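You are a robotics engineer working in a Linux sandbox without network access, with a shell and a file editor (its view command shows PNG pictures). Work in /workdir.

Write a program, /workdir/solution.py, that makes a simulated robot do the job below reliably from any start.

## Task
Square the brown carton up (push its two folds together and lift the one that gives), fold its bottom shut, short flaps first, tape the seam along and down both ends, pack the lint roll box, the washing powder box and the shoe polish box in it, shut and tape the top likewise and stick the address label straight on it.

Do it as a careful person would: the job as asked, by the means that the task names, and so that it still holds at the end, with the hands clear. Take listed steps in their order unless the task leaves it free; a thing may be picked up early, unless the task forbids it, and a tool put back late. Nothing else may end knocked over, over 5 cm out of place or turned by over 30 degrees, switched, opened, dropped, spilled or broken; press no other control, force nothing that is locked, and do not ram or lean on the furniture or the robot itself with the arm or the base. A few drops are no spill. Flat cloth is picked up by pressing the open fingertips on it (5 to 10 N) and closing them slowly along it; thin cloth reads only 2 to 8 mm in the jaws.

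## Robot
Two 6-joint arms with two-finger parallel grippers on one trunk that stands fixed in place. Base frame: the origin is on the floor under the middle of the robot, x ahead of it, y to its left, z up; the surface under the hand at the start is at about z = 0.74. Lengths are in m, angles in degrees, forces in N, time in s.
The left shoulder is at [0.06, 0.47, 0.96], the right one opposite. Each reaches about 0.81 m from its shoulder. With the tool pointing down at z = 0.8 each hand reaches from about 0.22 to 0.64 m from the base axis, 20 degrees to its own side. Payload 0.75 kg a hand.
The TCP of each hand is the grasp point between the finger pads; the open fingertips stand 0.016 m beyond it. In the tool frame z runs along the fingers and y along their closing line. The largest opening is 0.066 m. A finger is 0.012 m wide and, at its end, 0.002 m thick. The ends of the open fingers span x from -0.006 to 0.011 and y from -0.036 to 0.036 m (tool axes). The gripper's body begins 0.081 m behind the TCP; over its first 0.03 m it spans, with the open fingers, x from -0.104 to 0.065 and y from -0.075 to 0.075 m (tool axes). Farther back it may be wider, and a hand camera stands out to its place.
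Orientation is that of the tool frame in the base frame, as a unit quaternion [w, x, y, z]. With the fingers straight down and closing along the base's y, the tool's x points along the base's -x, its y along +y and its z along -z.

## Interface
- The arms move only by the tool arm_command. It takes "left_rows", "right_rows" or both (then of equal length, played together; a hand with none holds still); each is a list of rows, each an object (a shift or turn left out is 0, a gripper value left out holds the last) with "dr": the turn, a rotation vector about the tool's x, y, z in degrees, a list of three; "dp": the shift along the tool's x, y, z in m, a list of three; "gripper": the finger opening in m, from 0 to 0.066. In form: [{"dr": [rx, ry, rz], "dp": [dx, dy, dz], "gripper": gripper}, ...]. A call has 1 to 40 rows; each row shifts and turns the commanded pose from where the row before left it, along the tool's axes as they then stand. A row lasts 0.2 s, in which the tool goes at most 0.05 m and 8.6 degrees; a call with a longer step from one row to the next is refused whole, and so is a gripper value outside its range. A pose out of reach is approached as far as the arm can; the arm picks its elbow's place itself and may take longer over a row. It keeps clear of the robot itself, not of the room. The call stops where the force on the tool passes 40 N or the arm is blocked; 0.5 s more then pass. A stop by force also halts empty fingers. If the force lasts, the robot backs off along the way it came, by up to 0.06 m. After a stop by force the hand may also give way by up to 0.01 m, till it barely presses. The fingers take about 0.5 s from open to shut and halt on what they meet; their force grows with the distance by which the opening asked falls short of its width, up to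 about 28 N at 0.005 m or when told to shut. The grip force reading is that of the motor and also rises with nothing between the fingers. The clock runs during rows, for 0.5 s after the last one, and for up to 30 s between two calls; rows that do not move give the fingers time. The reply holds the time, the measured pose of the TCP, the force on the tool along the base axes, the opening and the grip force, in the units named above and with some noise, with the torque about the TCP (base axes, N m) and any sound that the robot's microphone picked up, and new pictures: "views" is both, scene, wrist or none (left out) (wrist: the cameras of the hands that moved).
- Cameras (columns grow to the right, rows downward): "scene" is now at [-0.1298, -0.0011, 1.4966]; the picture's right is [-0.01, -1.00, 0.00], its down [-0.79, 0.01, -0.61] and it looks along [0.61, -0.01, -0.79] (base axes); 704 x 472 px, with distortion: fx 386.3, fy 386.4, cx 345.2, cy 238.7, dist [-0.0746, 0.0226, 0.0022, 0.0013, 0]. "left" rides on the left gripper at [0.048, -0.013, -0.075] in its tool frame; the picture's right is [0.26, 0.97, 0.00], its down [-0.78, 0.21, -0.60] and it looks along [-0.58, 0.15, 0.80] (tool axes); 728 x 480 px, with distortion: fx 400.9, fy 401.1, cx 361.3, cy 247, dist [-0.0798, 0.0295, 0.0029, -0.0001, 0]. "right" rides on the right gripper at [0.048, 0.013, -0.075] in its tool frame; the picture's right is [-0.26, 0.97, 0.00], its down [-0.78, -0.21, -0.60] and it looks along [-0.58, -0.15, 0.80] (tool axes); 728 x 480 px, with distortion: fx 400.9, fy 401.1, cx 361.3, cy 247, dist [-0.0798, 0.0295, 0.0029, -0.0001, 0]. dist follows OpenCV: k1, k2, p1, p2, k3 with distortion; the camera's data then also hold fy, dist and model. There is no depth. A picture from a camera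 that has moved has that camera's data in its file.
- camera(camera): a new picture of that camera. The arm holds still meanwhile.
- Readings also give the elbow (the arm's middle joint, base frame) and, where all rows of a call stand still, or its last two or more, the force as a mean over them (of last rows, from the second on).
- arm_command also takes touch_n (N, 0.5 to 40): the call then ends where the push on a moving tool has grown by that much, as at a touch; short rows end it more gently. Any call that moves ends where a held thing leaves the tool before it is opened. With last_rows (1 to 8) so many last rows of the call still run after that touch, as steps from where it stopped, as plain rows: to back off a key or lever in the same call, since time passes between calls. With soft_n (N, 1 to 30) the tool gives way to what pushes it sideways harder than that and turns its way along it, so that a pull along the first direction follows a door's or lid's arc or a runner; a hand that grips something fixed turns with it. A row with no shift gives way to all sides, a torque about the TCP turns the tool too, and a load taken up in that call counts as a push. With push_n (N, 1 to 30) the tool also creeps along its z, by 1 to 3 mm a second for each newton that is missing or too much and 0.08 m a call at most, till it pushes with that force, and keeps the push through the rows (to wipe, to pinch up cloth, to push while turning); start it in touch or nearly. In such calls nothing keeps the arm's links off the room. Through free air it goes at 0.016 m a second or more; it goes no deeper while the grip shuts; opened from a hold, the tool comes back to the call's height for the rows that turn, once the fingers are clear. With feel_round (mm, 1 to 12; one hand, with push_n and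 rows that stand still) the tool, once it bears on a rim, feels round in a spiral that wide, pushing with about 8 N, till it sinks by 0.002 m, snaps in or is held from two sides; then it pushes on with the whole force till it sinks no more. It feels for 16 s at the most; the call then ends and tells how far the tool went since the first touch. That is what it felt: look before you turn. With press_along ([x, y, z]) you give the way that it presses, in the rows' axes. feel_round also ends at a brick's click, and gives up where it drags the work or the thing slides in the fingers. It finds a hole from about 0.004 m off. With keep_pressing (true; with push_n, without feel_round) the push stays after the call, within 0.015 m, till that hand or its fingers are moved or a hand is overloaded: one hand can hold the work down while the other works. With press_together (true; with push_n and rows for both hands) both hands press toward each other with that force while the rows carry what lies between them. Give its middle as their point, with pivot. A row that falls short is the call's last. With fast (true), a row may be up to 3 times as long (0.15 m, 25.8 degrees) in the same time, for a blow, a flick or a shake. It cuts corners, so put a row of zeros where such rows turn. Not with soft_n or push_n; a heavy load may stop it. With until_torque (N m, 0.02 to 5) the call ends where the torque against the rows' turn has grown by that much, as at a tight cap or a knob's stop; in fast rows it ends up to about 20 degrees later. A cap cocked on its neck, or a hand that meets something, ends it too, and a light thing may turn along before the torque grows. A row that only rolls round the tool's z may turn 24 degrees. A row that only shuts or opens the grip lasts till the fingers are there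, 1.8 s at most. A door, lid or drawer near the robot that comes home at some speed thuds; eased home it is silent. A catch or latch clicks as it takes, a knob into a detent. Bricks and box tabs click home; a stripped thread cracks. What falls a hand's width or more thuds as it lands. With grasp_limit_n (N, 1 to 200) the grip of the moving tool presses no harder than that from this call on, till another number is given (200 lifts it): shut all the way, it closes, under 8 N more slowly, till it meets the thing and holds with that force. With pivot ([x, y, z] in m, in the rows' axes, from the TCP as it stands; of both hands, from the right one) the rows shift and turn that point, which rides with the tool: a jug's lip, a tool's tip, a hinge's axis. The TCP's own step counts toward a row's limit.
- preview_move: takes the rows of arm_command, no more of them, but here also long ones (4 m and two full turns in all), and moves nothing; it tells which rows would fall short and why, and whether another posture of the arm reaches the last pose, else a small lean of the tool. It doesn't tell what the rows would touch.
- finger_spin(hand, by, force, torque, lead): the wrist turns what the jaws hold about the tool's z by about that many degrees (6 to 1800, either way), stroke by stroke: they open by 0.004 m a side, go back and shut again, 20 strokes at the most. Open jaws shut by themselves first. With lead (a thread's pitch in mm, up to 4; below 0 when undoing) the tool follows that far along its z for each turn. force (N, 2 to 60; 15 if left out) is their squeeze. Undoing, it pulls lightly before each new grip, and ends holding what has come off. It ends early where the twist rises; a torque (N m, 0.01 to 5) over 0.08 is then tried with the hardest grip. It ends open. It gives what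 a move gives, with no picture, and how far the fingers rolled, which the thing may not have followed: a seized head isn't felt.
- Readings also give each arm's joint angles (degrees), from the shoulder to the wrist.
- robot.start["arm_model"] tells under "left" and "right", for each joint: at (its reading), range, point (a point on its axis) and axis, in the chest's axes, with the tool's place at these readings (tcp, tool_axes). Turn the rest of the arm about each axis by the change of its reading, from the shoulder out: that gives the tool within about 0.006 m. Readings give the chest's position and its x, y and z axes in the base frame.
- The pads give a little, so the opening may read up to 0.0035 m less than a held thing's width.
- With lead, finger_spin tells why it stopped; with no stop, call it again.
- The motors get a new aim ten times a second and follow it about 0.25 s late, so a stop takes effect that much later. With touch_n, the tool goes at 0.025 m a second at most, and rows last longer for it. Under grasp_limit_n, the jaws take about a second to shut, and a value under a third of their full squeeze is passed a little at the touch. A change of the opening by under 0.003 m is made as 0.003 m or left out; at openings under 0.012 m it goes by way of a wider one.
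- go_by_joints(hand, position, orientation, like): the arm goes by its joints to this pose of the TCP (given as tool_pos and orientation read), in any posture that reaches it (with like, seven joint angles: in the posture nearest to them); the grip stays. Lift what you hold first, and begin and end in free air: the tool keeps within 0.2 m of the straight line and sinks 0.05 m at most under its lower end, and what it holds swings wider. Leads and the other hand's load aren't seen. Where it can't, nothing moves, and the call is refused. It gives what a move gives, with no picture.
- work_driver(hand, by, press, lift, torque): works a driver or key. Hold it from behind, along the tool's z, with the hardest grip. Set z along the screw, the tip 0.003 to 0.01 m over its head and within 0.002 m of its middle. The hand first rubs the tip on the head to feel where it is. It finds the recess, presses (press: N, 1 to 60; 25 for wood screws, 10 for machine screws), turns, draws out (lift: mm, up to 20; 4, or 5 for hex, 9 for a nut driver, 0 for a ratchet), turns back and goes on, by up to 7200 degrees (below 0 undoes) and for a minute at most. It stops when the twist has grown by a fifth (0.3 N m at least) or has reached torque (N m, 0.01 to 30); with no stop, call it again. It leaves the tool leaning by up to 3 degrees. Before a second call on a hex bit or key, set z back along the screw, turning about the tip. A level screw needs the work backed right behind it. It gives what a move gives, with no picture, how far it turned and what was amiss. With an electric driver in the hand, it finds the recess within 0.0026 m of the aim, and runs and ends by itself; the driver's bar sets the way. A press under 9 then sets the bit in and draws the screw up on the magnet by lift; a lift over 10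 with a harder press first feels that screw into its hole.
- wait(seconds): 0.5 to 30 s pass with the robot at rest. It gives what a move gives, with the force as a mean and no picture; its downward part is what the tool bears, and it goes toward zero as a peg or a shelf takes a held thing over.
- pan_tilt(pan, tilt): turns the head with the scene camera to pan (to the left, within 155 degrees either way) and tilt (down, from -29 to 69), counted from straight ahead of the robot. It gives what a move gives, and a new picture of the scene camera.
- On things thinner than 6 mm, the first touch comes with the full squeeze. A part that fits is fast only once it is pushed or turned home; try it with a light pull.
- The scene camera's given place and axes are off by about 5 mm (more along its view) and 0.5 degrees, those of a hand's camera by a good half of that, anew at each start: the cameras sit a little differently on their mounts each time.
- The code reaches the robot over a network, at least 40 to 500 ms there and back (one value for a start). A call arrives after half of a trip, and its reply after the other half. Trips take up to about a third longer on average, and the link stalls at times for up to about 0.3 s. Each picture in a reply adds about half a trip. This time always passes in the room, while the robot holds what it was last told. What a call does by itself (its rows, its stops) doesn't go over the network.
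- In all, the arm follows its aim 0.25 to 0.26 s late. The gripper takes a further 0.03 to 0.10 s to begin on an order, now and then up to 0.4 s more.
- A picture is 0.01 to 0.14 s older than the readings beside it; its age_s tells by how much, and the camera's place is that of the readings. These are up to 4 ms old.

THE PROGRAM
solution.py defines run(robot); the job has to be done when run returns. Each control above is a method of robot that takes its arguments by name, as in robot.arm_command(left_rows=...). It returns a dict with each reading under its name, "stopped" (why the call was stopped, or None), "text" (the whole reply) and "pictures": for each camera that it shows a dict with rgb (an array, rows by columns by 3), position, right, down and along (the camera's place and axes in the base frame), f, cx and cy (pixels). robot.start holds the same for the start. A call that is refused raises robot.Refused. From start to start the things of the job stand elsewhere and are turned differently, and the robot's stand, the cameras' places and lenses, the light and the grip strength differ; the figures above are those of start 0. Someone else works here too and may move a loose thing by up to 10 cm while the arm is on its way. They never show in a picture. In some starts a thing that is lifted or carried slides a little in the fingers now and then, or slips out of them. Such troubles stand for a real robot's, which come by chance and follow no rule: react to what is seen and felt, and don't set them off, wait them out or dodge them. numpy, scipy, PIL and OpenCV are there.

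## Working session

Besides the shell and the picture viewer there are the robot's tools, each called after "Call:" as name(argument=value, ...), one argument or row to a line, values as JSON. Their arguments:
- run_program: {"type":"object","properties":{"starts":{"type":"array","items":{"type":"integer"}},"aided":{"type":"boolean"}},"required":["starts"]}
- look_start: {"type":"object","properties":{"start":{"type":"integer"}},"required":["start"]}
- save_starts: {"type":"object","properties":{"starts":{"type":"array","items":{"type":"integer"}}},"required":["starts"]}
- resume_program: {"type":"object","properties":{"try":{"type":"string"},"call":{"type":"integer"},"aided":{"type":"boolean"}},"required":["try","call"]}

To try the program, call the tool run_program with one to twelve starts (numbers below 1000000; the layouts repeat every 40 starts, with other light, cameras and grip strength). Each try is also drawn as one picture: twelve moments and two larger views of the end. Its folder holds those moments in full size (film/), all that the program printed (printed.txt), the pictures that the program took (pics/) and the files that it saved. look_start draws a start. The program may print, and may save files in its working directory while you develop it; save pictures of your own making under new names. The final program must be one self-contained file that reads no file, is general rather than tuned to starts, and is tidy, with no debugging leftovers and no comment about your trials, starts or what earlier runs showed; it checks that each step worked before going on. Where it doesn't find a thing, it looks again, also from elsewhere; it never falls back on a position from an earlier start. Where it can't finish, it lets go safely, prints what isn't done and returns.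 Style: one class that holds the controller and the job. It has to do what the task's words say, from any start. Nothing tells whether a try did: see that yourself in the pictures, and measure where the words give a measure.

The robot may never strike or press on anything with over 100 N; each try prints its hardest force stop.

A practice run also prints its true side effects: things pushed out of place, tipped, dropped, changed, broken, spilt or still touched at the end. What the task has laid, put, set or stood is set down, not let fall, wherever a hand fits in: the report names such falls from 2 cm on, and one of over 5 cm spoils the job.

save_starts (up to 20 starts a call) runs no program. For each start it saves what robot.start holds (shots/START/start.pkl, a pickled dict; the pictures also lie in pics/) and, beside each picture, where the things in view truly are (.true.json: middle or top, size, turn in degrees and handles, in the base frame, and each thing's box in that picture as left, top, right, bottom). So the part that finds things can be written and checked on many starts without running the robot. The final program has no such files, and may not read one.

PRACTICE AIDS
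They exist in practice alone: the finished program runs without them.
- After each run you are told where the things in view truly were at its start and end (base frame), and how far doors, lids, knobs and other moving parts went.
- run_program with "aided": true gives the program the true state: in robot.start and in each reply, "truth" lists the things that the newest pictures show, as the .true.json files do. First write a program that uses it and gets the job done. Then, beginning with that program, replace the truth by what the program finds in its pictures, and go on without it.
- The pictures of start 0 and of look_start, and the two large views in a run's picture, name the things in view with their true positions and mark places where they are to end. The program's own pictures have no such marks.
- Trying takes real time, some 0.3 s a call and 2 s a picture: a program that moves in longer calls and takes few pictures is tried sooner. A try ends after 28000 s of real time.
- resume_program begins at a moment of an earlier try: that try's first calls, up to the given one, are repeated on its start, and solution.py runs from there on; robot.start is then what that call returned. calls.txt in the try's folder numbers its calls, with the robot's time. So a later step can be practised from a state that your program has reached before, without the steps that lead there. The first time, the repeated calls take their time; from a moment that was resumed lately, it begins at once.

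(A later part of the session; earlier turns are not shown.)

View /workdir/tmp/m.png

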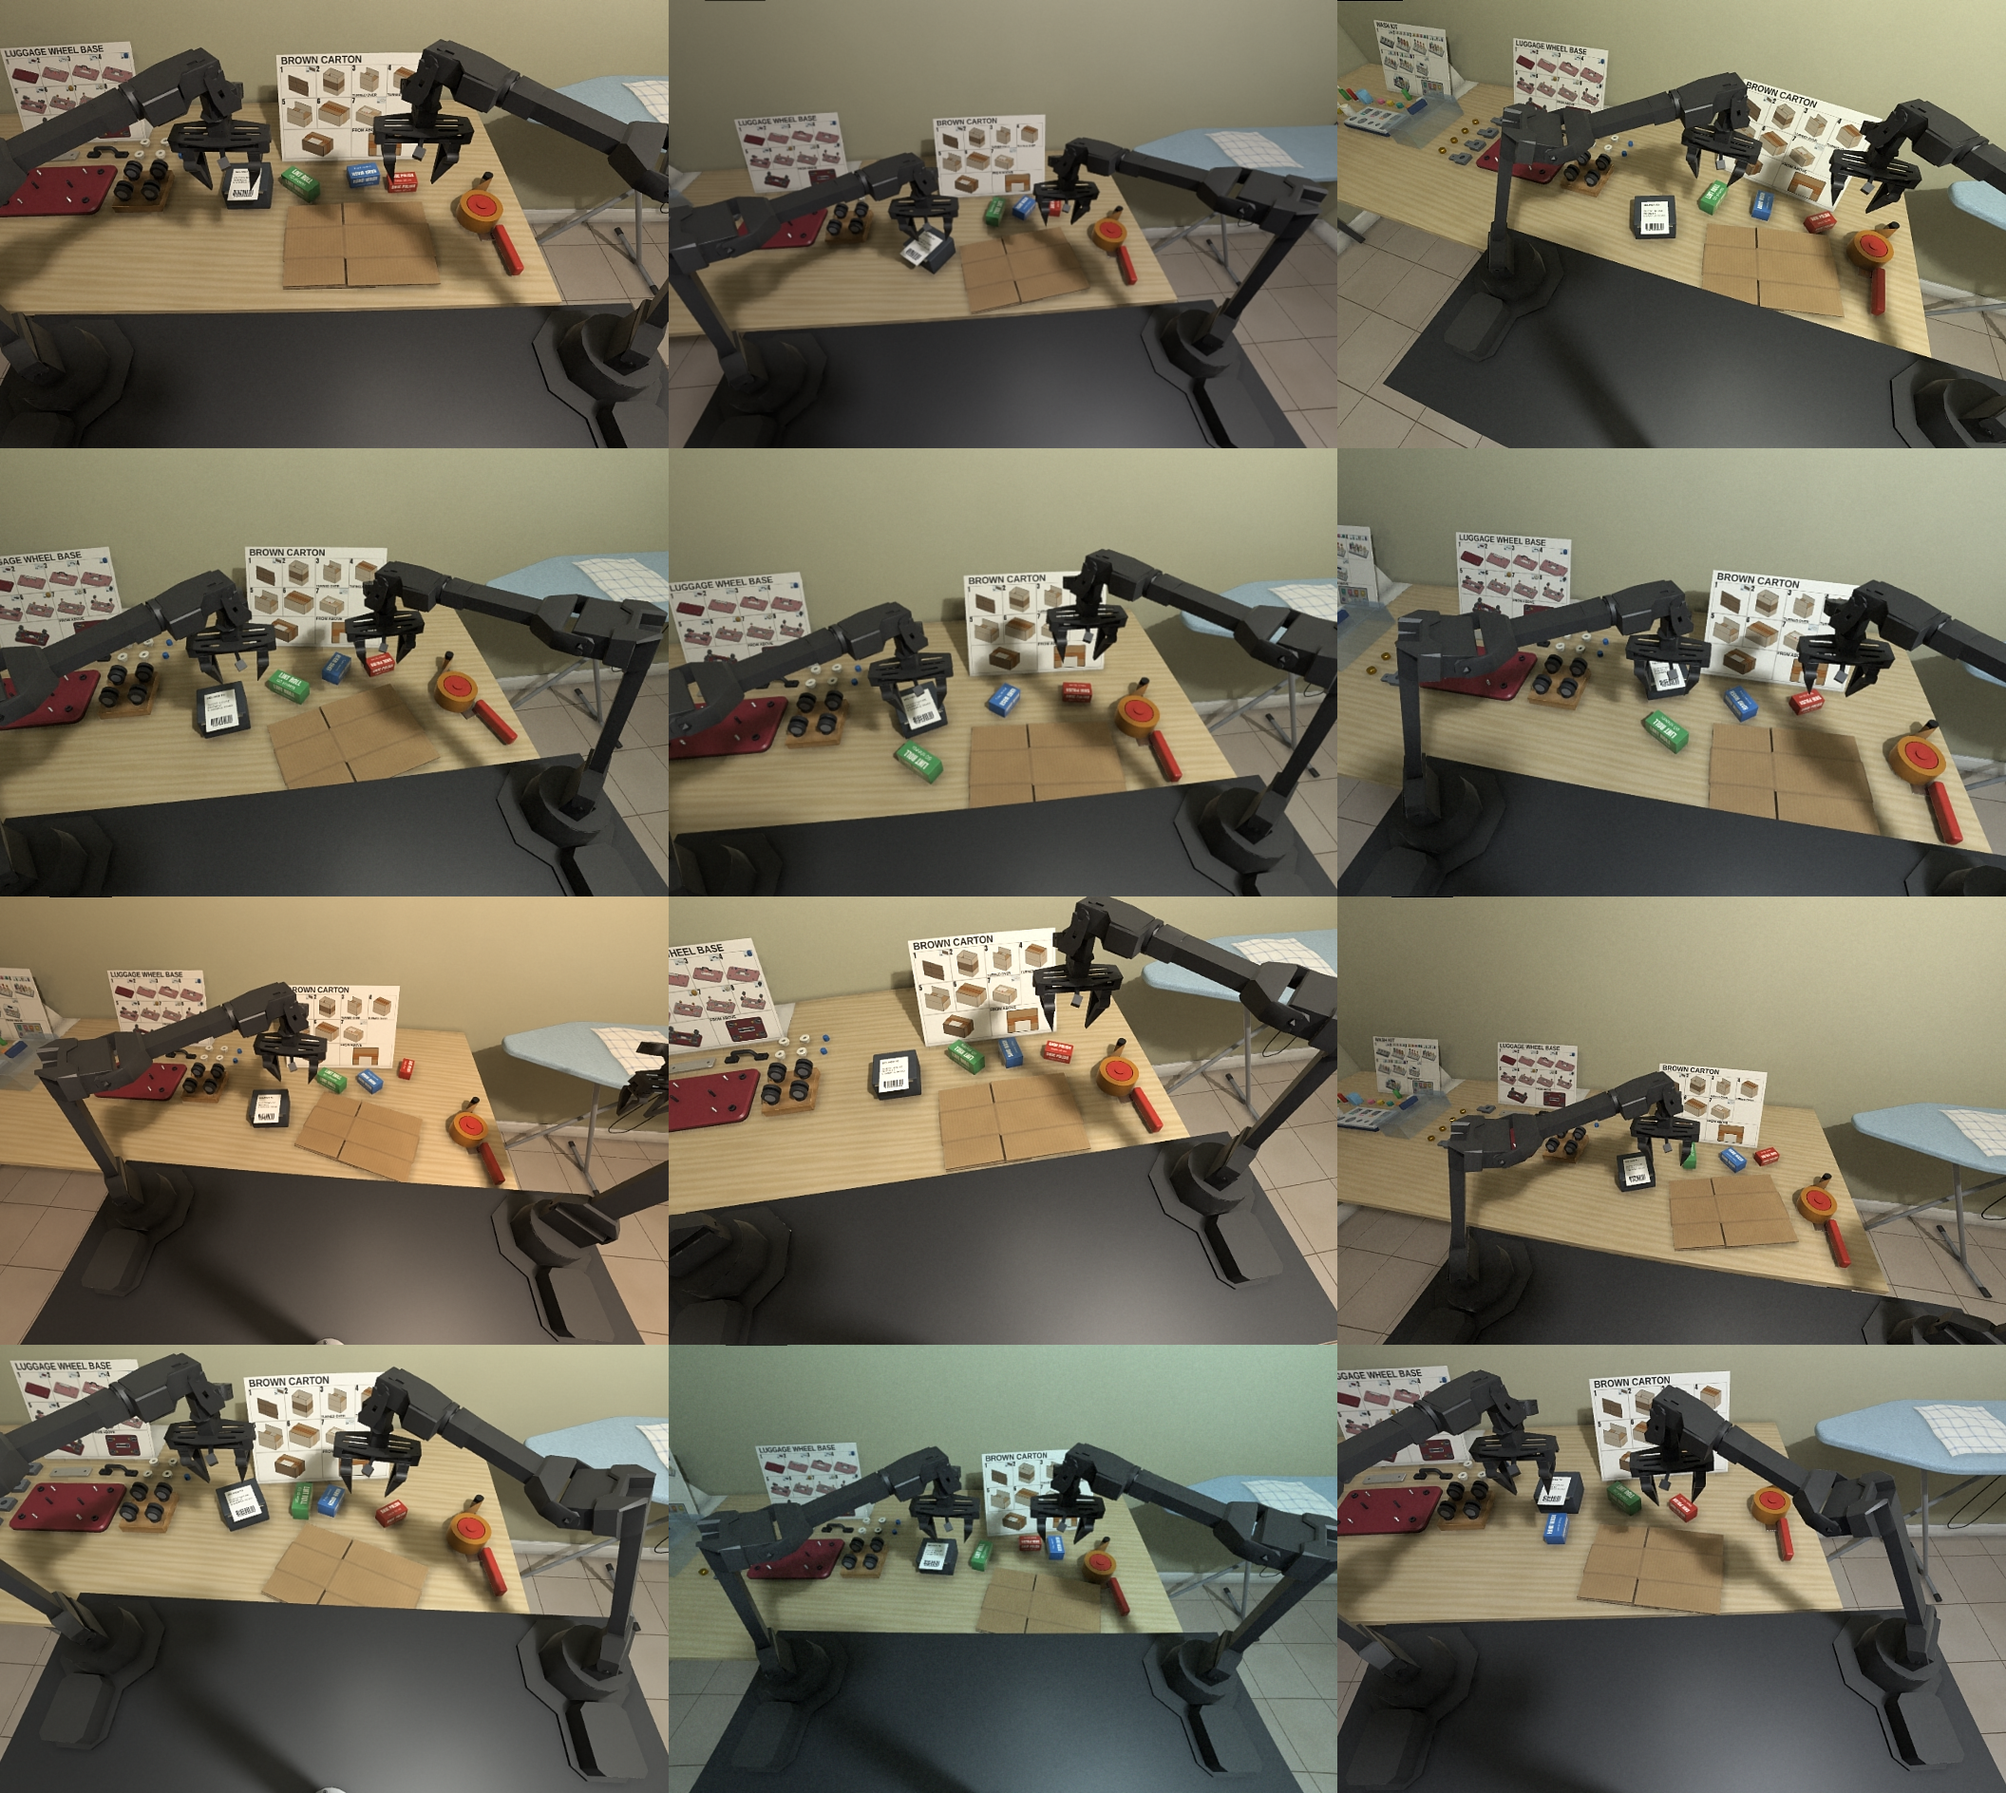

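```bash
cd /workdir && python3 -c "
import pickle,numpy as np
for s in range(40):
    d=pickle.load(open(f'shots/{s}/start.pkl','rb'))
    p=d['pictures']
    print(s,d['left_tool_pos'],d['right_tool_pos'],d['left_orientation'],d['right_orientation'],d['head pan, tilt'],d['chest position'],np.round(p['scene']['position'],2),p['scene']['f'],p['scene']['rgb'].shape,p['left']['f'],p['left']['rgb'].shape,p['right']['f'])
"
mkdir -p dev
cat > dev/base0.py <<'EOF'
import numpy as np, cv2, json, pickle
from scipy.spatial.transform import Rotation as Rot
np.set_printoptions(precision=4, suppress=True, linewidth=200)
def q2R(q): return Rot.from_quat([q[1],q[2],q[3],q[0]]).as_matrix()
def R2q(R):
    q=Rot.from_matrix(R).as_quat(); return [float(q[3]),float(q[0]),float(q[1]),float(q[2])]
def rot(ax,deg):
    ax=np.array({'x':[1,0,0],'y':[0,1,0],'z':[0,0,1]}[ax] if isinstance(ax,str) else ax,float)
    return Rot.from_rotvec(ax/np.linalg.norm(ax)*np.radians(deg)).as_matrix()
DOWN=np.diag([-1.,1,-1])
def rows_to(p0,R0,p1,R1,step=0.04,ang=8,grip=None,n=None):
    rv=Rot.from_matrix(R0.T@R1).as_rotvec()
    n=n or int(max(1,np.ceil(np.linalg.norm(p1-p0)/step),np.ceil(np.degrees(np.linalg.norm(rv))/ang)))
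    rows=[];R=R0
    for i in range(n):
        row={'dp':(R.T@(p1-p0)/n).tolist(),'dr':np.degrees(rv/n).tolist()}
        if grip is not None: row['gripper']=grip
        rows.append(row);R=R@Rot.from_rotvec(rv/n).as_matrix()
    return rows
EOF
cat dev/base0.py > solution.py; cat >> solution.py <<'EOF'
def run(robot):
    st={'r':robot.start}
    def pose(h): return np.array(st['r'][h+'_tool_pos']),q2R(st['r'][h+'_orientation'])
    def go(h,p,R,views='wrist',grip=None):
        p0,R0=pose(h)
        r=robot.arm_command(**{h+'_rows':rows_to(p0,R0,np.array(p),R,grip=grip)},views=views)
        st['r']=r
        print('goal',h,p,R2q(R)); print(r['text']); return r
    print(robot.start.keys())
    print([a for a in dir(robot) if not a.startswith('_')])
    r=go('right',[0.50,-0.12,0.93],rot('y',-25)@DOWN)
    print(r.keys())
    for i in range(3):
        r=robot.arm_command(right_rows=[{}]); print(r['right_tool_pos'],r['right_orientation'],r['time']); st['r']=r
    go('right',[0.56,-0.12,0.88],rot('y',-35)@DOWN)
    go('right',[0.42,-0.38,0.93],rot('y',25)@DOWN)
    go('right',[0.47,-0.38,0.86],rot('y',25)@DOWN)
    go('right',[0.40,-0.28,0.84],rot('z',-80)@rot('y',-10)@DOWN)
    go('left',[0.48,0.22,0.90],rot('y',10)@DOWN)
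    go('left',[0.42,0.22,0.83],rot('y',-35)@DOWN)
    go('left',[0.52,0.10,0.86],rot('z',70)@rot('y',-20)@DOWN,views='both')
    go('left',[0.35,0.40,1.05],DOWN,views='none')
    go('right',[0.35,-0.50,1.05],DOWN,views='scene')
    print(robot.pan_tilt(pan=0,tilt=69)['text'])
    print(robot.pan_tilt(pan=0,tilt=40)['text'])
EOF
```

```text
0 [0.3123, 0.1653, 1.0598] [0.3248, -0.1378, 1.0524] [-0.005, 0.002, 1.0, 0.006] [-0.004, -0.002, 1.0, -0.007] [-0.8, 52.1] [0.0001, 0.0001, 0.9599] [-0.13 -0.    1.5 ] 386.3 (472, 704, 3) 400.9 (480, 728, 3) 400.9
1 [0.3312, 0.1207, 0.9828] [0.3641, -0.2037, 0.9792] [-0.005, 0.002, 1.0, 0.007] [-0.005, -0.001, 1.0, -0.006] [-4.7, 48.4] [-0.0002, -0.0001, 0.9602] [-0.13 -0.01  1.5 ] 298.5 (472, 704, 3) 400.9 (480, 728, 3) 400.9
2 [0.3417, 0.0856, 1.0372] [0.3656, -0.2009, 1.032] [-0.005, 0.003, 1.0, 0.007] [-0.006, -0.002, 1.0, -0.005] [18.9, 53.3] [0.0, 0.0, 0.96] [-0.14  0.02  1.5 ] 322.7 (472, 704, 3) 400.9 (480, 728, 3) 400.9
3 [0.3342, 0.1135, 1.0163] [0.3756, -0.1798, 0.9822] [-0.004, 0.003, 1.0, 0.006] [-0.006, -0.002, 1.0, -0.006] [-6.6, 48.0] [0.0, 0.0002, 0.9599] [-0.13 -0.01  1.5 ] 368.7 (472, 704, 3) 400.9 (480, 728, 3) 400.9
4 [0.337, 0.1023, 0.9822] [0.3962, -0.2287, 1.027] [-0.006, 0.002, 1.0, 0.006] [-0.006, -0.002, 1.0, -0.005] [-5.5, 45.0] [0.0, 0.0001, 0.9602] [-0.12 -0.01  1.51] 367.3 (472, 704, 3) 400.9 (480, 728, 3) 400.9
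5 [0.3401, 0.0911, 0.9919] [0.36, -0.2102, 1.0226] [-0.006, 0.003, 1.0, 0.007] [-0.005, -0.003, 1.0, -0.003] [10.5, 46.0] [0.0002, 0.0002, 0.9602] [-0.13  0.02  1.51] 369.8 (472, 704, 3) 400.9 (480, 728, 3) 400.9
6 [0.3274, 0.1318, 1.0435] [0.3306, -0.7107, 0.9999] [-0.004, 0.002, 1.0, 0.007] [-0.011, 0.003, 1.0, 0.008] [4.7, 54.0] [-0.0, 0.0001, 0.9599] [-0.13  0.01  1.49] 289.7 (472, 704, 3) 400.9 (480, 728, 3) 400.9
7 [0.3578, 0.6771, 1.0315] [0.352, -0.2246, 1.0587] [-0.012, -0.002, 1.0, -0.008] [-0.006, 0.0, 1.0, -0.005] [-9.7, 57.1] [0.0002, 0.0002, 0.9601] [-0.14 -0.01  1.49] 358.2 (472, 704, 3) 400.9 (480, 728, 3) 400.9
8 [0.3417, 0.0882, 1.0354] [0.3052, -0.7366, 1.0076] [-0.005, 0.002, 1.0, 0.008] [-0.011, 0.002, 1.0, 0.01] [9.2, 39.4] [0.0001, 0.0002, 0.9601] [-0.12  0.01  1.52] 287.1 (472, 704, 3) 400.9 (480, 728, 3) 400.9
9 [0.3427, 0.238, 1.0505] [0.3487, -0.0524, 1.0229] [-0.005, 0.002, 1.0, 0.003] [-0.005, -0.001, 1.0, -0.008] [3.5, 59.3] [0.0001, -0.0002, 0.9602] [-0.14  0.    1.49] 350.7 (472, 704, 3) 400.9 (480, 728, 3) 400.9
10 [0.3346, 0.1117, 1.0345] [0.3164, -0.1552, 1.0517] [-0.005, 0.002, 1.0, 0.007] [-0.004, -0.002, 1.0, -0.005] [0.8, 52.5] [0.0, 0.0002, 0.9599] [-0.13  0.    1.5 ] 285.1 (472, 704, 3) 400.9 (480, 728, 3) 400.9
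11 [0.3707, 0.2418, 1.041] [0.3508, -0.0386, 1.0181] [-0.004, 0.002, 1.0, 0.004] [-0.004, -0.002, 1.0, -0.006] [-1.9, 57.1] [-0.0, 0.0001, 0.96] [-0.14 -0.    1.49] 353.4 (472, 704, 3) 400.9 (480, 728, 3) 400.9
12 [0.4679, 0.3226, 1.003] [0.3447, -0.0721, 0.9943] [-0.008, 0.002, 1.0, 0.003] [-0.005, -0.002, 1.0, -0.007] [12.5, 52.7] [0.0, 0.0001, 0.96] [-0.13  0.02  1.5 ] 376.8 (472, 704, 3) 400.9 (480, 728, 3) 400.9
13 [0.2765, 0.0841, 1.0746] [0.3633, -0.2048, 1.0104] [-0.005, 0.002, 1.0, 0.009] [-0.006, -0.002, 1.0, -0.005] [2.0, 50.5] [-0.0001, -0.0001, 0.9599] [-0.13  0.    1.5 ] 345.9 (472, 704, 3) 400.9 (480, 728, 3) 400.9
14 [0.3376, 0.1029, 1.044] [0.2639, -0.1169, 1.075] [-0.005, 0.002, 1.0, 0.008] [-0.004, -0.002, 1.0, -0.007] [-15.2, 61.1] [0.0002, 0.0, 0.9599] [-0.14 -0.02  1.49] 318.8 (472, 704, 3) 400.9 (480, 728, 3) 400.9
15 [0.3496, 0.0418, 1.0139] [0.3541, -0.2201, 1.0063] [-0.005, 0.003, 1.0, 0.008] [-0.005, -0.002, 1.0, -0.004] [-0.6, 52.6] [0.0002, -0.0002, 0.9599] [-0.13 -0.    1.5 ] 297.5 (472, 704, 3) 400.9 (480, 728, 3) 400.9
16 [0.2781, 0.0766, 1.0749] [0.3593, -0.2881, 1.0378] [-0.004, 0.002, 1.0, 0.006] [-0.007, -0.002, 1.0, -0.003] [-19.4, 60.1] [0.0002, -0.0, 0.9599] [-0.14 -0.02  1.49] 287.8 (472, 704, 3) 400.9 (480, 728, 3) 400.9
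17 [0.34, 0.0926, 1.0378] [0.3147, -0.1594, 1.0571] [-0.005, 0.002, 1.0, 0.006] [-0.005, -0.003, 1.0, -0.005] [-9.0, 63.9] [0.0002, 0.0, 0.9599] [-0.14 -0.01  1.48] 348.5 (472, 704, 3) 400.9 (480, 728, 3) 400.9
18 [0.3228, 0.1423, 1.0188] [0.4168, -0.2364, 0.9862] [-0.006, 0.001, 1.0, 0.005] [-0.007, -0.002, 1.0, -0.003] [1.8, 54.1] [-0.0001, 0.0, 0.9599] [-0.13  0.    1.49] 363.0 (472, 704, 3) 400.9 (480, 728, 3) 400.9
19 [0.3312, 0.122, 0.9963] [0.3235, -0.1397, 1.0024] [-0.004, 0.002, 1.0, 0.006] [-0.004, -0.002, 1.0, -0.007] [-16.1, 45.9] [-0.0002, -0.0001, 0.96] [-0.13 -0.02  1.51] 287.6 (472, 704, 3) 400.9 (480, 728, 3) 400.9
20 [0.3285, 0.1289, 1.0393] [0.3741, -0.1814, 0.9877] [-0.005, 0.003, 1.0, 0.007] [-0.008, -0.002, 1.0, -0.004] [2.2, 51.8] [-0.0001, 0.0, 0.9599] [-0.13  0.    1.5 ] 316.9 (472, 704, 3) 400.9 (480, 728, 3) 400.9
21 [0.3463, 0.0638, 0.9862] [0.3149, -0.1589, 1.0386] [-0.004, 0.003, 1.0, 0.006] [-0.006, -0.002, 1.0, -0.005] [-9.5, 53.9] [-0.0002, -0.0002, 0.9601] [-0.13 -0.01  1.49] 382.7 (472, 704, 3) 400.9 (480, 728, 3) 400.9
22 [0.2729, 0.0962, 1.0695] [0.3186, -0.1506, 1.0188] [-0.004, 0.001, 1.0, 0.008] [-0.004, -0.003, 1.0, -0.006] [2.9, 43.4] [-0.0, 0.0001, 0.9599] [-0.12  0.    1.51] 334.6 (472, 704, 3) 400.9 (480, 728, 3) 400.9
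23 [0.458, 0.3756, 1.0206] [0.3509, -0.0175, 0.9838] [-0.008, 0.0, 1.0, 0.001] [-0.006, -0.003, 1.0, -0.007] [2.1, 48.6] [0.0001, 0.0, 0.9599] [-0.13  0.    1.5 ] 307.6 (472, 704, 3) 400.9 (480, 728, 3) 400.9
24 [0.3548, 0.2201, 1.0328] [0.3287, -0.1274, 1.0157] [-0.006, 0.001, 1.0, 0.006] [-0.003, -0.002, 1.0, -0.007] [-10.1, 50.4] [0.0002, 0.0002, 0.96] [-0.13 -0.01  1.5 ] 370.3 (472, 704, 3) 400.9 (480, 728, 3) 400.9
25 [0.3161, 0.1569, 1.0524] [0.3256, -0.1339, 1.0024] [-0.004, 0.002, 1.0, 0.007] [-0.004, -0.002, 1.0, -0.006] [-13.6, 53.7] [0.0002, -0.0, 0.9599] [-0.13 -0.02  1.49] 371.6 (472, 704, 3) 400.9 (480, 728, 3) 400.9
26 [0.3106, 0.1687, 1.0703] [0.2833, -0.0544, 1.0525] [-0.005, 0.002, 1.0, 0.007] [-0.004, -0.003, 1.0, -0.009] [3.7, 55.8] [0.0001, -0.0001, 0.96] [-0.13  0.    1.49] 332.2 (472, 704, 3) 400.9 (480, 728, 3) 400.9
27 [0.2824, 0.0599, 1.0432] [0.3998, -0.3658, 0.9779] [-0.004, 0.002, 1.0, 0.008] [-0.007, -0.001, 1.0, -0.002] [-14.4, 54.9] [-0.0, 0.0001, 0.9599] [-0.14 -0.02  1.49] 339.0 (472, 704, 3) 400.9 (480, 728, 3) 400.9
28 [0.3286, 0.1285, 1.053] [0.2738, -0.09, 1.0643] [-0.005, 0.002, 1.0, 0.005] [-0.004, -0.003, 1.0, -0.007] [21.2, 57.7] [0.0002, 0.0001, 0.96] [-0.14  0.03  1.49] 320.8 (472, 704, 3) 400.9 (480, 728, 3) 400.9
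29 [0.3737, 0.1857, 1.014] [0.3855, -0.1567, 0.9756] [-0.005, 0.002, 1.0, 0.006] [-0.006, -0.002, 1.0, -0.006] [-5.7, 58.4] [0.0003, -0.0, 0.9602] [-0.14 -0.01  1.49] 291.1 (472, 704, 3) 400.9 (480, 728, 3) 400.9
30 [0.3558, 0.2183, 1.0487] [0.2855, -0.0367, 1.0422] [-0.006, 0.001, 1.0, 0.004] [-0.004, -0.003, 1.0, -0.007] [10.7, 52.5] [-0.0003, 0.0, 0.9599] [-0.13  0.01  1.5 ] 298.1 (472, 704, 3) 400.9 (480, 728, 3) 400.9
31 [0.2691, 0.1039, 1.0602] [0.2677, -0.1086, 1.0756] [-0.005, 0.002, 1.0, 0.007] [-0.003, -0.002, 1.0, -0.007] [-12.4, 47.6] [0.0001, -0.0001, 0.96] [-0.13 -0.02  1.5 ] 333.8 (472, 704, 3) 400.9 (480, 728, 3) 400.9
32 [0.3451, 0.0664, 0.9726] [0.388, -0.3, 1.0506] [-0.005, 0.001, 1.0, 0.006] [-0.007, -0.001, 1.0, -0.004] [9.2, 43.1] [-0.0001, 0.0002, 0.9598] [-0.12  0.01  1.51] 380.9 (472, 704, 3) 400.9 (480, 728, 3) 400.9
33 [0.4006, 0.3635, 0.9872] [0.3511, -0.0234, 0.9967] [-0.007, 0.001, 1.0, 0.003] [-0.005, -0.004, 1.0, -0.007] [28.2, 47.6] [0.0001, -0.0001, 0.96] [-0.14  0.04  1.5 ] 393.5 (472, 704, 3) 400.9 (480, 728, 3) 400.9
34 [0.3417, 0.0872, 1.0391] [0.4312, -0.294, 1.0138] [-0.004, 0.003, 1.0, 0.007] [-0.008, -0.002, 1.0, -0.003] [-10.0, 43.7] [0.0, 0.0, 0.9599] [-0.12 -0.02  1.51] 322.2 (472, 704, 3) 400.9 (480, 728, 3) 400.9
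35 [0.3683, 0.1956, 0.9923] [0.3375, -0.1002, 1.0406] [-0.006, 0.002, 1.0, 0.006] [-0.004, -0.002, 1.0, -0.006] [14.6, 41.2] [0.0001, -0.0001, 0.96] [-0.12  0.02  1.51] 306.2 (472, 704, 3) 400.9 (480, 728, 3) 400.9
36 [0.3534, 0.2227, 1.0073] [0.3551, -0.68, 1.0164] [-0.005, 0.002, 1.0, 0.005] [-0.012, 0.001, 1.0, 0.009] [-3.8, 38.8] [-0.0001, -0.0001, 0.96] [-0.12 -0.01  1.52] 288.8 (472, 704, 3) 400.9 (480, 728, 3) 400.9
37 [0.3307, 0.2554, 1.0702] [0.2804, -0.0676, 1.0776] [-0.006, 0.001, 1.0, 0.005] [-0.004, -0.003, 1.0, -0.007] [7.8, 56.2] [-0.0001, -0.0001, 0.9599] [-0.13  0.01  1.49] 345.8 (472, 704, 3) 400.9 (480, 728, 3) 400.9
38 [0.2632, 0.1204, 1.0739] [0.326, -0.1332, 1.0505] [-0.003, 0.002, 1.0, 0.008] [-0.005, -0.002, 1.0, -0.006] [4.8, 52.4] [0.0002, -0.0001, 0.9599] [-0.13  0.01  1.5 ] 359.4 (472, 704, 3) 400.9 (480, 728, 3) 400.9
39 [0.2854, 0.042, 1.0757] [0.4119, -0.2637, 0.9736] [-0.003, 0.002, 1.0, 0.008] [-0.006, -0.002, 1.0, -0.005] [1.0, 44.2] [-0.0001, -0.0002, 0.96] [-0.12  0.    1.51] 301.2 (472, 704, 3) 400.9 (480, 728, 3) 400.9
```

Call:
run_program(
  starts=[0],
  aided=true,
)

```text
start 0: the program ran to its end; ended at 27 s after 15 calls; force stops 0; side effects: none; picture: runs/003_start0/film.png
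truly, at the start (base frame, m): brown carton middle [0.405, 0.005, 0.742], turned -90.0 degrees; lint roll box middle [0.595, 0.079, 0.763], turned 138.0 degrees; brown carton inside top [0.36, 0.005, 0.818], turned -90.0 degrees; washing powder box middle [0.629, -0.098, 0.76], turned 10.0 degrees; shoe polish box middle [0.6, -0.205, 0.758], turned -177.0 degrees; address label middle [0.55, 0.22, 0.815], turned -90.0 degrees; brown carton back bottom flap middle [0.316, -0.145, 0.751], turned to 0.0 degrees (shut 90.0, open 0.0); brown carton back wall middle [0.405, -0.145, 0.751], turned to 178.0 degrees (shut 90.0, open 0.0); brown carton left bottom flap middle [0.32, 0.04, 0.748], turned to 0.0 degrees (shut 90.0, open 0.0); brown carton front bottom flap middle [0.316, 0.005, 0.742], turned to 0.0 degrees (shut 90.0, open 0.0); brown carton back top flap middle [0.494, -0.145, 0.751], turned to 0.0 degrees (shut 90.0, open 0.0); brown carton left wall middle [0.405, 0.04, 0.748], turned to 2.0 degrees (shut 90.0, open 0.0); brown carton left top flap middle [0.49, 0.04, 0.748], turned to 0.0 degrees (shut 90.0, open 0.0); brown carton front top flap middle [0.494, 0.005, 0.742], turned to 0.0 degrees (shut 90.0, open 0.0); label feeder middle [0.576, 0.22, 0.777], turned -90.0 degrees; red tape gun middle [0.444, -0.403, 0.769], turned 5.0 degrees
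truly, at the end (base frame, m): lint roll box middle [0.595, 0.079, 0.763], turned 138.0 degrees; brown carton inside top [0.36, 0.005, 0.818], turned -90.0 degrees; washing powder box middle [0.629, -0.098, 0.76], turned 10.0 degrees; shoe polish box middle [0.6, -0.205, 0.758], turned -177.0 degrees; address label middle [0.55, 0.22, 0.815], turned -90.0 degrees; red tape gun middle [0.444, -0.403, 0.769], turned 5.0 degrees; twin castor middle [0.555, 0.482, 0.784], turned -90.0 degrees; twin castor middle [0.555, 0.558, 0.784], turned -90.0 degrees; twin castor middle [0.635, 0.482, 0.784], turned -90.0 degrees; label feeder middle [0.576, 0.22, 0.777], turned -90.0 degrees; castor block middle [0.595, 0.53, 0.753], turned -90.0 degrees; twin castor middle [0.635, 0.558, 0.784], turned -90.0 degrees; brown carton right wall middle [0.405, -0.18, 0.744], turned to 2.0 degrees (shut 90.0, open 0.0)
truly, parts that move: brown carton back bottom flap turns from 90 (shut) to 0 (open) degrees: 0 at the start, 0 to 0 on the way, 0 at the end; brown carton back wall turns from 90 (shut) to 0 (open) degrees: 178 at the start, 178 to 178 on the way, 178 at the end; brown carton left bottom flap turns from 90 (shut) to 0 (open) degrees: 0 at the start, 0 to 0 on the way, 0 at the end; brown carton front bottom flap turns from 90 (shut) to 0 (open) degrees: 0 at the start, 0 to 0 on the way, 0 at the end; brown carton back top flap turns from 90 (shut) to 0 (open) degrees: 0 at the start, 0 to 0 on the way, 0 at the end; brown carton left wall turns from 90 (shut) to 0 (open) degrees: 2 at the start, 2 to 2 on the way, 2 at the end; brown carton left top flap turns from 90 (shut) to 0 (open) degrees: 0 at the start, 0 to 0 on the way, 0 at the end; brown carton front top flap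 turns from 90 (shut) to 0 (open) degrees: 0 at the start, 0 to 0 on the way, 0 at the end
left joints allow a turn about the tool's z of: [180.0, -160.0]
chest position: [0.0001, 0.0001, 0.9599]
chest axes: [[1.0, 0.0, 0.0], [0.0, 1.0, 0.0], [0.0, 0.0, 1.0]]
head pan, tilt: [-0.8, 52.1]
goal right [0.35, -0.5, 1.05] [0.0, 0.0, 1.0, 0.0]
time: 23.7
left_tool_pos: [0.3503, 0.4027, 1.0441]
left_orientation: [-0.001, -0.002, 1.0, -0.005]
left_force: [4.8, -0.6, 0.7]
left_moment: [0.02, -0.18, 0.0]
left_width: 0.0659
left_finger_force: 0.1
left_joint angles: [12.6, -11.5, 0.0, 105.7, 0.7, 85.8, 12.8]
left_elbow: [0.059, 0.47, 1.266]
right_tool_pos: [0.3436, -0.4982, 1.0449]
right_orientation: [-0.003, 0.003, 1.0, 0.004]
right_force: [0.2, 0.1, -2.6]
right_moment: [-0.07, -0.16, -0.05]
right_width: 0.0659
right_finger_force: 0.0
right_joint angles: [-5.9, -13.6, 0.0, 107.6, 0.4, 86.5, -5.6]
right_elbow: [0.0478, -0.469, 1.2659]
right joints allow a turn about the tool's z of: [180.0, -170.0]
chest position: [0.0001, 0.0001, 0.9599]
chest axes: [[1.0, 0.0, 0.0], [0.0, 1.0, 0.0], [0.0, 0.0, 1.0]]
head pan, tilt: [-0.8, 52.1]
time: 25.1
left_tool_pos: [0.3503, 0.4027, 1.0441]
left_orientation: [-0.001, -0.002, 1.0, -0.005]
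left_force: [4.8, -1.9, 0.4]
left_moment: [0.03, -0.16, 0.0]
left_width: 0.0659
left_finger_force: 0.1
left_joint angles: [12.6, -11.5, 0.0, 105.7, 0.7, 85.8, 12.8]
left_elbow: [0.059, 0.47, 1.266]
right_tool_pos: [0.344, -0.498, 1.0458]
right_orientation: [-0.003, 0.002, 1.0, 0.004]
right_force: [1.4, -0.4, -2.1]
right_moment: [-0.05, -0.12, 0.0]
right_width: 0.0659
right_finger_force: 0.1
right_joint angles: [-6.0, -13.6, 0.0, 107.5, 0.5, 86.5, -5.9]
right_elbow: [0.0469, -0.4688, 1.266]
chest position: [0.0001, 0.0001, 0.9599]
chest axes: [[1.0, 0.0, 0.0], [0.0, 1.0, 0.0], [0.0, 0.0, 1.0]]
head pan, tilt: [-0.1, 68.8]
time: 26.6
left_tool_pos: [0.3502, 0.4027, 1.0441]
left_orientation: [-0.001, -0.002, 1.0, -0.005]
left_force: [4.4, -1.3, 2.2]
left_moment: [0.03, -0.15, 0.0]
left_width: 0.0659
left_finger_force: 0.0
left_joint angles: [12.6, -11.5, 0.0, 105.7, 0.7, 85.8, 12.8]
left_elbow: [0.059, 0.47, 1.266]
right_tool_pos: [0.344, -0.498, 1.0458]
right_orientation: [-0.003, 0.002, 1.0, 0.004]
right_force: [1.1, 0.4, -2.7]
right_moment: [-0.09, -0.12, 0.0]
right_width: 0.0659
right_finger_force: 0.1
right_joint angles: [-6.0, -13.6, 0.0, 107.5, 0.5, 86.5, -5.9]
right_elbow: [0.0469, -0.4688, 1.266]
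chest position: [0.0001, 0.0001, 0.9599]
chest axes: [[1.0, 0.0, 0.0], [0.0, 1.0, 0.0], [0.0, 0.0, 1.0]]
head pan, tilt: [-0.1, 40.0]
```

```bash
cd /workdir; ls -R runs/003_start0; cat runs/003_start0/calls.txt | cut -c1-250; grep -v -E "chest|head pan|elbow|finger_force|moment" runs/003_start0/printed.txt | head -120
```

```text
runs/003_start0:
calls.txt
film
film.png
pics
printed.txt
solution.py

runs/003_start0/film:
00_0s.png
01_6s.png
02_6s.png
03_12s.png
04_18s.png
05_18s.png
06_24s.png
07_24s.png
08_25s.png
09_27s.png
10_27s.png
11_27s.png

runs/003_start0/pics:
000_left.json
000_left.png
000_right.json
000_right.png
000_scene.json
000_scene.png
001_right.json
001_right.png
005_right.json
005_right.png
007_right.json
007_right.png
008_right.json
008_right.png
009_right.json
009_right.png
011_left.json
011_left.png
012_left.json
012_left.png
013_left.json
013_left.png
013_scene.json
013_scene.png
015_scene.json
015_scene.png
016_scene.json
016_scene.png
017_scene.json
017_scene.png
1 1.8 s arm_command
2 2.8 s arm_command
3 3.6 s arm_command
4 4.4 s arm_command
5 5.6 s arm_command
6 7.8 s arm_command
7 8.9 s arm_command
8 11.8 s arm_command
9 13.7 s arm_command
10 15.5 s arm_command
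11 18.0 s arm_command
12 20.9 s arm_command
13 23.7 s arm_command
14 25.1 s pan_tilt
15 26.6 s pan_tilt
['Refused', 'start']
goal right [0.5, -0.12, 0.93] [0.21643961393810288, 0.0, 0.9762960071199334, 0.0]
time: 1.8
left_tool_pos: [0.3119, 0.165, 1.0598]
left_orientation: [-0.006, 0.002, 1.0, 0.005]
left_force: [0.6, -0.7, 0.6]
left_width: 0.0659
left_joint angles: [50.4, 7.7, 0.0, 80.4, 0.2, 92.9, 50.1]
right_tool_pos: [0.495, -0.1209, 0.9307]
right_orientation: [0.21, 0.0, 0.978, -0.003]
right_force: [-4.5, -4.9, 0.6]
right_width: 0.0659
right_joint angles: [44.8, 31.2, 0.0, 72.9, -19.7, 60.0, 52.3]
right joints allow a turn about the tool's z of: [120.0, -220.0]
[0.4956, -0.1207, 0.9308] [0.212, 0.0, 0.977, -0.002] 2.8
[0.4956, -0.1207, 0.9308] [0.212, 0.0, 0.977, -0.002] 3.6
[0.4956, -0.1207, 0.9308] [0.212, 0.0, 0.977, -0.002] 4.4
goal right [0.56, -0.12, 0.88] [0.3007057995042731, 0.0, 0.9537169507482269, 0.0]
time: 5.6
left_tool_pos: [0.3119, 0.165, 1.0598]
left_orientation: [-0.006, 0.002, 1.0, 0.005]
left_force: [-0.1, 0.0, -0.7]
left_width: 0.0659
left_joint angles: [50.4, 7.7, 0.0, 80.4, 0.2, 92.9, 50.1]
right_tool_pos: [0.5624, -0.1201, 0.8788]
right_orientation: [0.298, 0.002, 0.954, 0.001]
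right_force: [-4.5, -4.7, 0.9]
right_width: 0.0659
right_joint angles: [42.0, 41.0, 0.0, 69.4, -31.4, 46.9, 59.4]
right joints allow a turn about the tool's z of: [110.0, -230.0]
goal right [0.42, -0.38, 0.93] [-0.21643961393810288, 0.0, 0.9762960071199334, 0.0]
time: 7.8
left_tool_pos: [0.3119, 0.165, 1.0598]
left_orientation: [-0.006, 0.002, 1.0, 0.005]
left_force: [-0.2, -1.0, 0.3]
left_width: 0.0659
left_joint angles: [50.4, 7.7, 0.0, 80.4, 0.2, 92.9, 50.1]
right_tool_pos: [0.4244, -0.3774, 0.9213]
right_orientation: [-0.213, 0.0, 0.977, 0.005]
right_force: [7.3, 1.2, -1.3]
right_width: 0.0659
right_joint angles: [11.5, 24.0, 0.0, 86.9, 5.3, 93.2, 10.6]
right joints allow a turn about the tool's z of: [160.0, -180.0]
goal right [0.47, -0.38, 0.86] [-0.21643961393810288, 0.0, 0.9762960071199334, 0.0]
time: 8.9
left_tool_pos: [0.312, 0.1651, 1.0598]
left_orientation: [-0.006, 0.002, 1.0, 0.005]
left_force: [-0.7, -0.6, 0.4]
left_width: 0.0659
left_joint angles: [50.4, 7.7, 0.0, 80.4, 0.2, 92.9, 50.1]
right_tool_pos: [0.4645, -0.3787, 0.869]
right_orientation: [-0.218, -0.003, 0.976, 0.003]
right_force: [-5.1, -1.8, 0.6]
right_width: 0.0659
right_joint angles: [10.5, 35.5, 0.0, 77.9, 4.6, 91.3, 9.1]
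right joints allow a turn about the tool's z of: [160.0, -180.0]
goal right [0.4, -0.28, 0.84] [0.06676517241775069, 0.6403416087687968, 0.7631294127377697, -0.05602263155122212]
time: 11.8
left_tool_pos: [0.312, 0.1651, 1.0598]
left_orientation: [-0.006, 0.002, 1.0, 0.005]
left_force: [0.6, -0.7, -0.1]
left_width: 0.0659
left_joint angles: [50.4, 7.7, 0.0, 80.4, 0.2, 92.9, 50.1]
right_tool_pos: [0.4054, -0.2827, 0.834]
right_orientation: [0.07, 0.639, 0.764, -0.059]
right_force: [3.2, 2.1, 0.4]
right_width: 0.0659
right_joint angles: [33.4, 22.3, 0.0, 105.6, -11.5, 56.8, 119.9]
right joints allow a turn about the tool's z of: [50.0, -290.0]
goal left [0.48, 0.22, 0.9] [-0.08715574274765815, 0.0, 0.9961946980917454, 0.0]
time: 13.7
left_tool_pos: [0.4808, 0.2221, 0.9006]
left_orientation: [-0.086, -0.002, 0.996, 0.0]
left_force: [-7.2, 3.4, -1.7]
left_width: 0.0659
left_joint angles: [28.6, 36.5, 0.0, 66.7, 4.8, 85.6, 28.0]
right_tool_pos: [0.4056, -0.2829, 0.8341]
right_orientation: [0.071, 0.639, 0.763, -0.059]
right_force: [3.3, 1.3, -1.5]
right_width: 0.0659
right_joint angles: [33.4, 22.3, 0.0, 105.6, -11.6, 56.8, 119.9]
left joints allow a turn about the tool's z of: [200.0, -140.0]
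goal left [0.42, 0.22, 0.83] [0.3007057995042731, 0.0, 0.9537169507482269, 0.0]
time: 15.5
left_tool_pos: [0.4208, 0.2181, 0.8263]
left_orientation: [0.295, -0.006, 0.955, 0.0]
left_force: [3.4, -3.9, -1.6]
left_width: 0.0659
left_joint angles: [45.6, 20.4, 0.0, 119.3, -59.9, 28.0, 97.6]
right_tool_pos: [0.4056, -0.2829, 0.8341]
right_orientation: [0.071, 0.639, 0.763, -0.059]
right_force: [3.4, 1.6, -0.7]
right_width: 0.0659
right_joint angles: [33.4, 22.3, 0.0, 105.6, -11.6, 56.8, 119.9]
left joints allow a turn about the tool's z of: [270.0, -70.0]
goal left [0.52, 0.1, 0.86] [0.14224425972292404, -0.5648625214636234, 0.8067072841115989, 0.09960050292505121]
time: 18.0
left_tool_pos: [0.5109, 0.1043, 0.864]
left_orientation: [0.163, -0.523, 0.832, 0.092]
left_force: [-4.1, 5.2, 0.6]
left_width: 0.0659
left_joint angles: [46.0, 67.5, 0.0, 16.8, -20.9, 101.7, 107.0]
left hand out of reach, approached as far as the arm can: row 9 (row 9: the arm is stretched; short by 0.011 m and 5.0 degrees)
right_tool_pos: [0.4056, -0.283, 0.8341]
right_orientation: [0.071, 0.639, 0.764, -0.059]
right_force: [4.0, 1.6, -1.5]
right_width: 0.0659
right_joint angles: [33.4, 22.3, 0.0, 105.6, -11.6, 56.8, 119.9]
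left joints allow a turn about the tool's z of: [280.0, -60.0]
goal left [0.35, 0.4, 1.05] [0.0, 0.0, 1.0, 0.0]
time: 20.9
left_tool_pos: [0.3509, 0.4028, 1.044]
left_orientation: [0.001, -0.003, 1.0, -0.005]
left_force: [5.1, -1.0, 2.3]
left_width: 0.0659
left_joint angles: [12.6, -11.4, 0.0, 105.7, 0.6, 85.6, 12.9]
right_tool_pos: [0.4056, -0.2829, 0.8341]
right_orientation: [0.071, 0.639, 0.764, -0.059]
right_force: [4.8, 2.4, -0.9]
right_width: 0.0659
```

View /workdir/runs/003_start0/film.png

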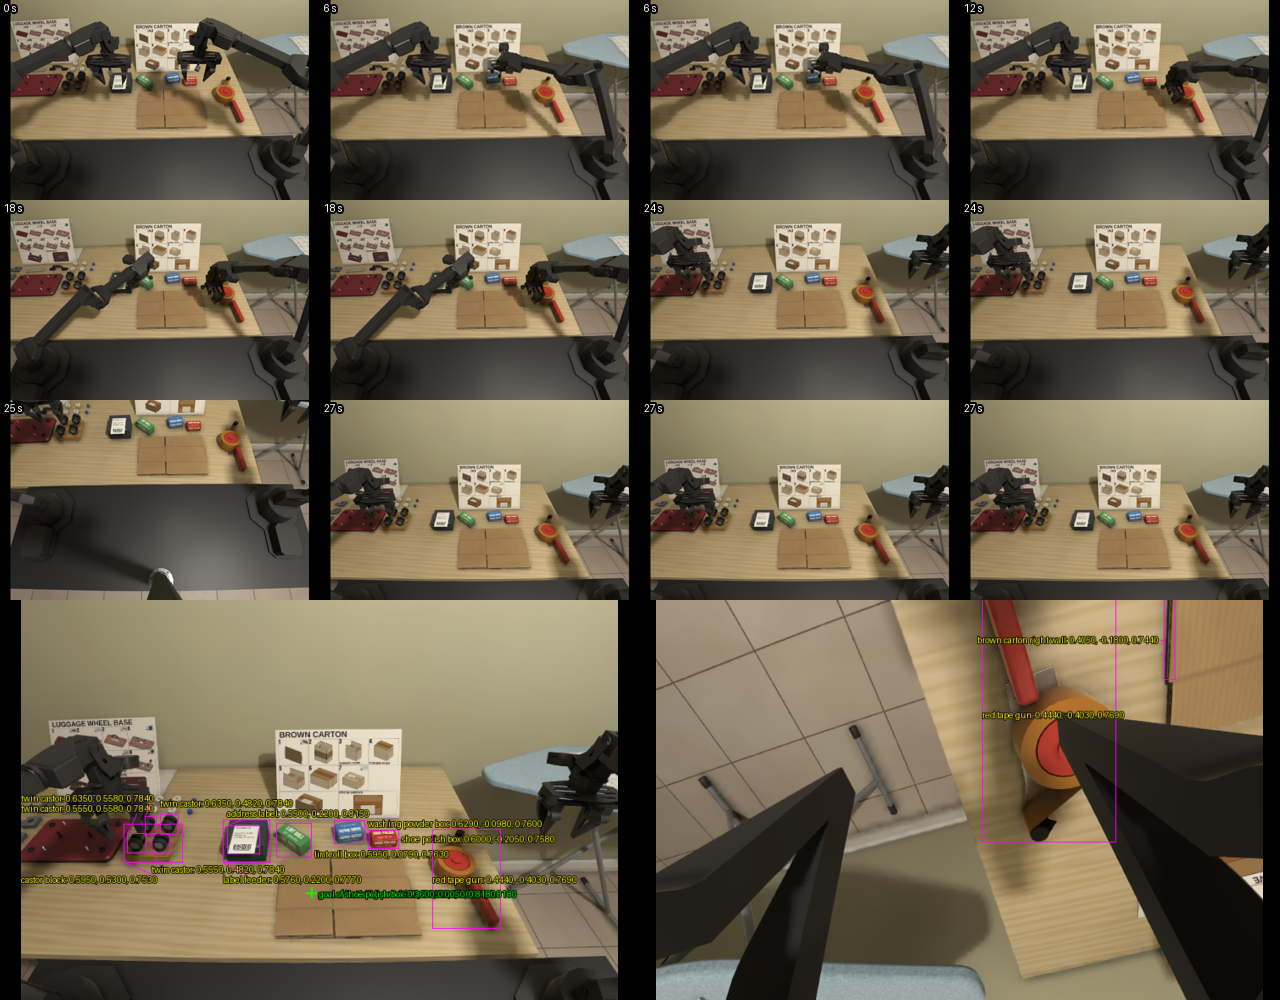

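```bash
cd /workdir && cat > dev/mont.py <<'EOF'
import sys,cv2,numpy as np
# usage: mont.py out cols [r]file[:x0,y0,x1,y1[:scale]] ...
out=sys.argv[1];cols=int(sys.argv[2]);ims=[]
for a in sys.argv[3:]:
    flip=a.startswith('r:')
    if flip:a=a[2:]
    p=a.split(':');im=cv2.imread(p[0])
    if len(p)>1 and p[1]:
        x0,y0,x1,y1=map(int,p[1].split(','));im=im[y0:y1,x0:x1]
    if len(p)>2: im=cv2.resize(im,None,fx=float(p[2]),fy=float(p[2]),interpolation=cv2.INTER_CUBIC)
    if flip: im=im[::-1,::-1].copy()
    cv2.putText(im,p[0].split('/')[-1][:-4],(4,14),0,0.5,(0,255,255),1)
    ims.append(im)
h=max(i.shape[0] for i in ims);w=max(i.shape[1] for i in ims)
ims=[cv2.copyMakeBorder(i,0,h-i.shape[0],0,w-i.shape[1],0) for i in ims]
while len(ims)%cols: ims.append(np.zeros_like(ims[0]))
cv2.imwrite(out,np.vstack([np.hstack(ims[i:i+cols]) for i in range(0,len(ims),cols)]))
EOF
P=runs/003_start0/pics; python3 dev/mont.py tmp/m.png 2 r:$P/001_right.png r:$P/005_right.png r:$P/007_right.png r:$P/008_right.png r:$P/009_right.png r:$P/011_left.png r:$P/012_left.png r:$P/013_left.png
```

```text
(no output)
```

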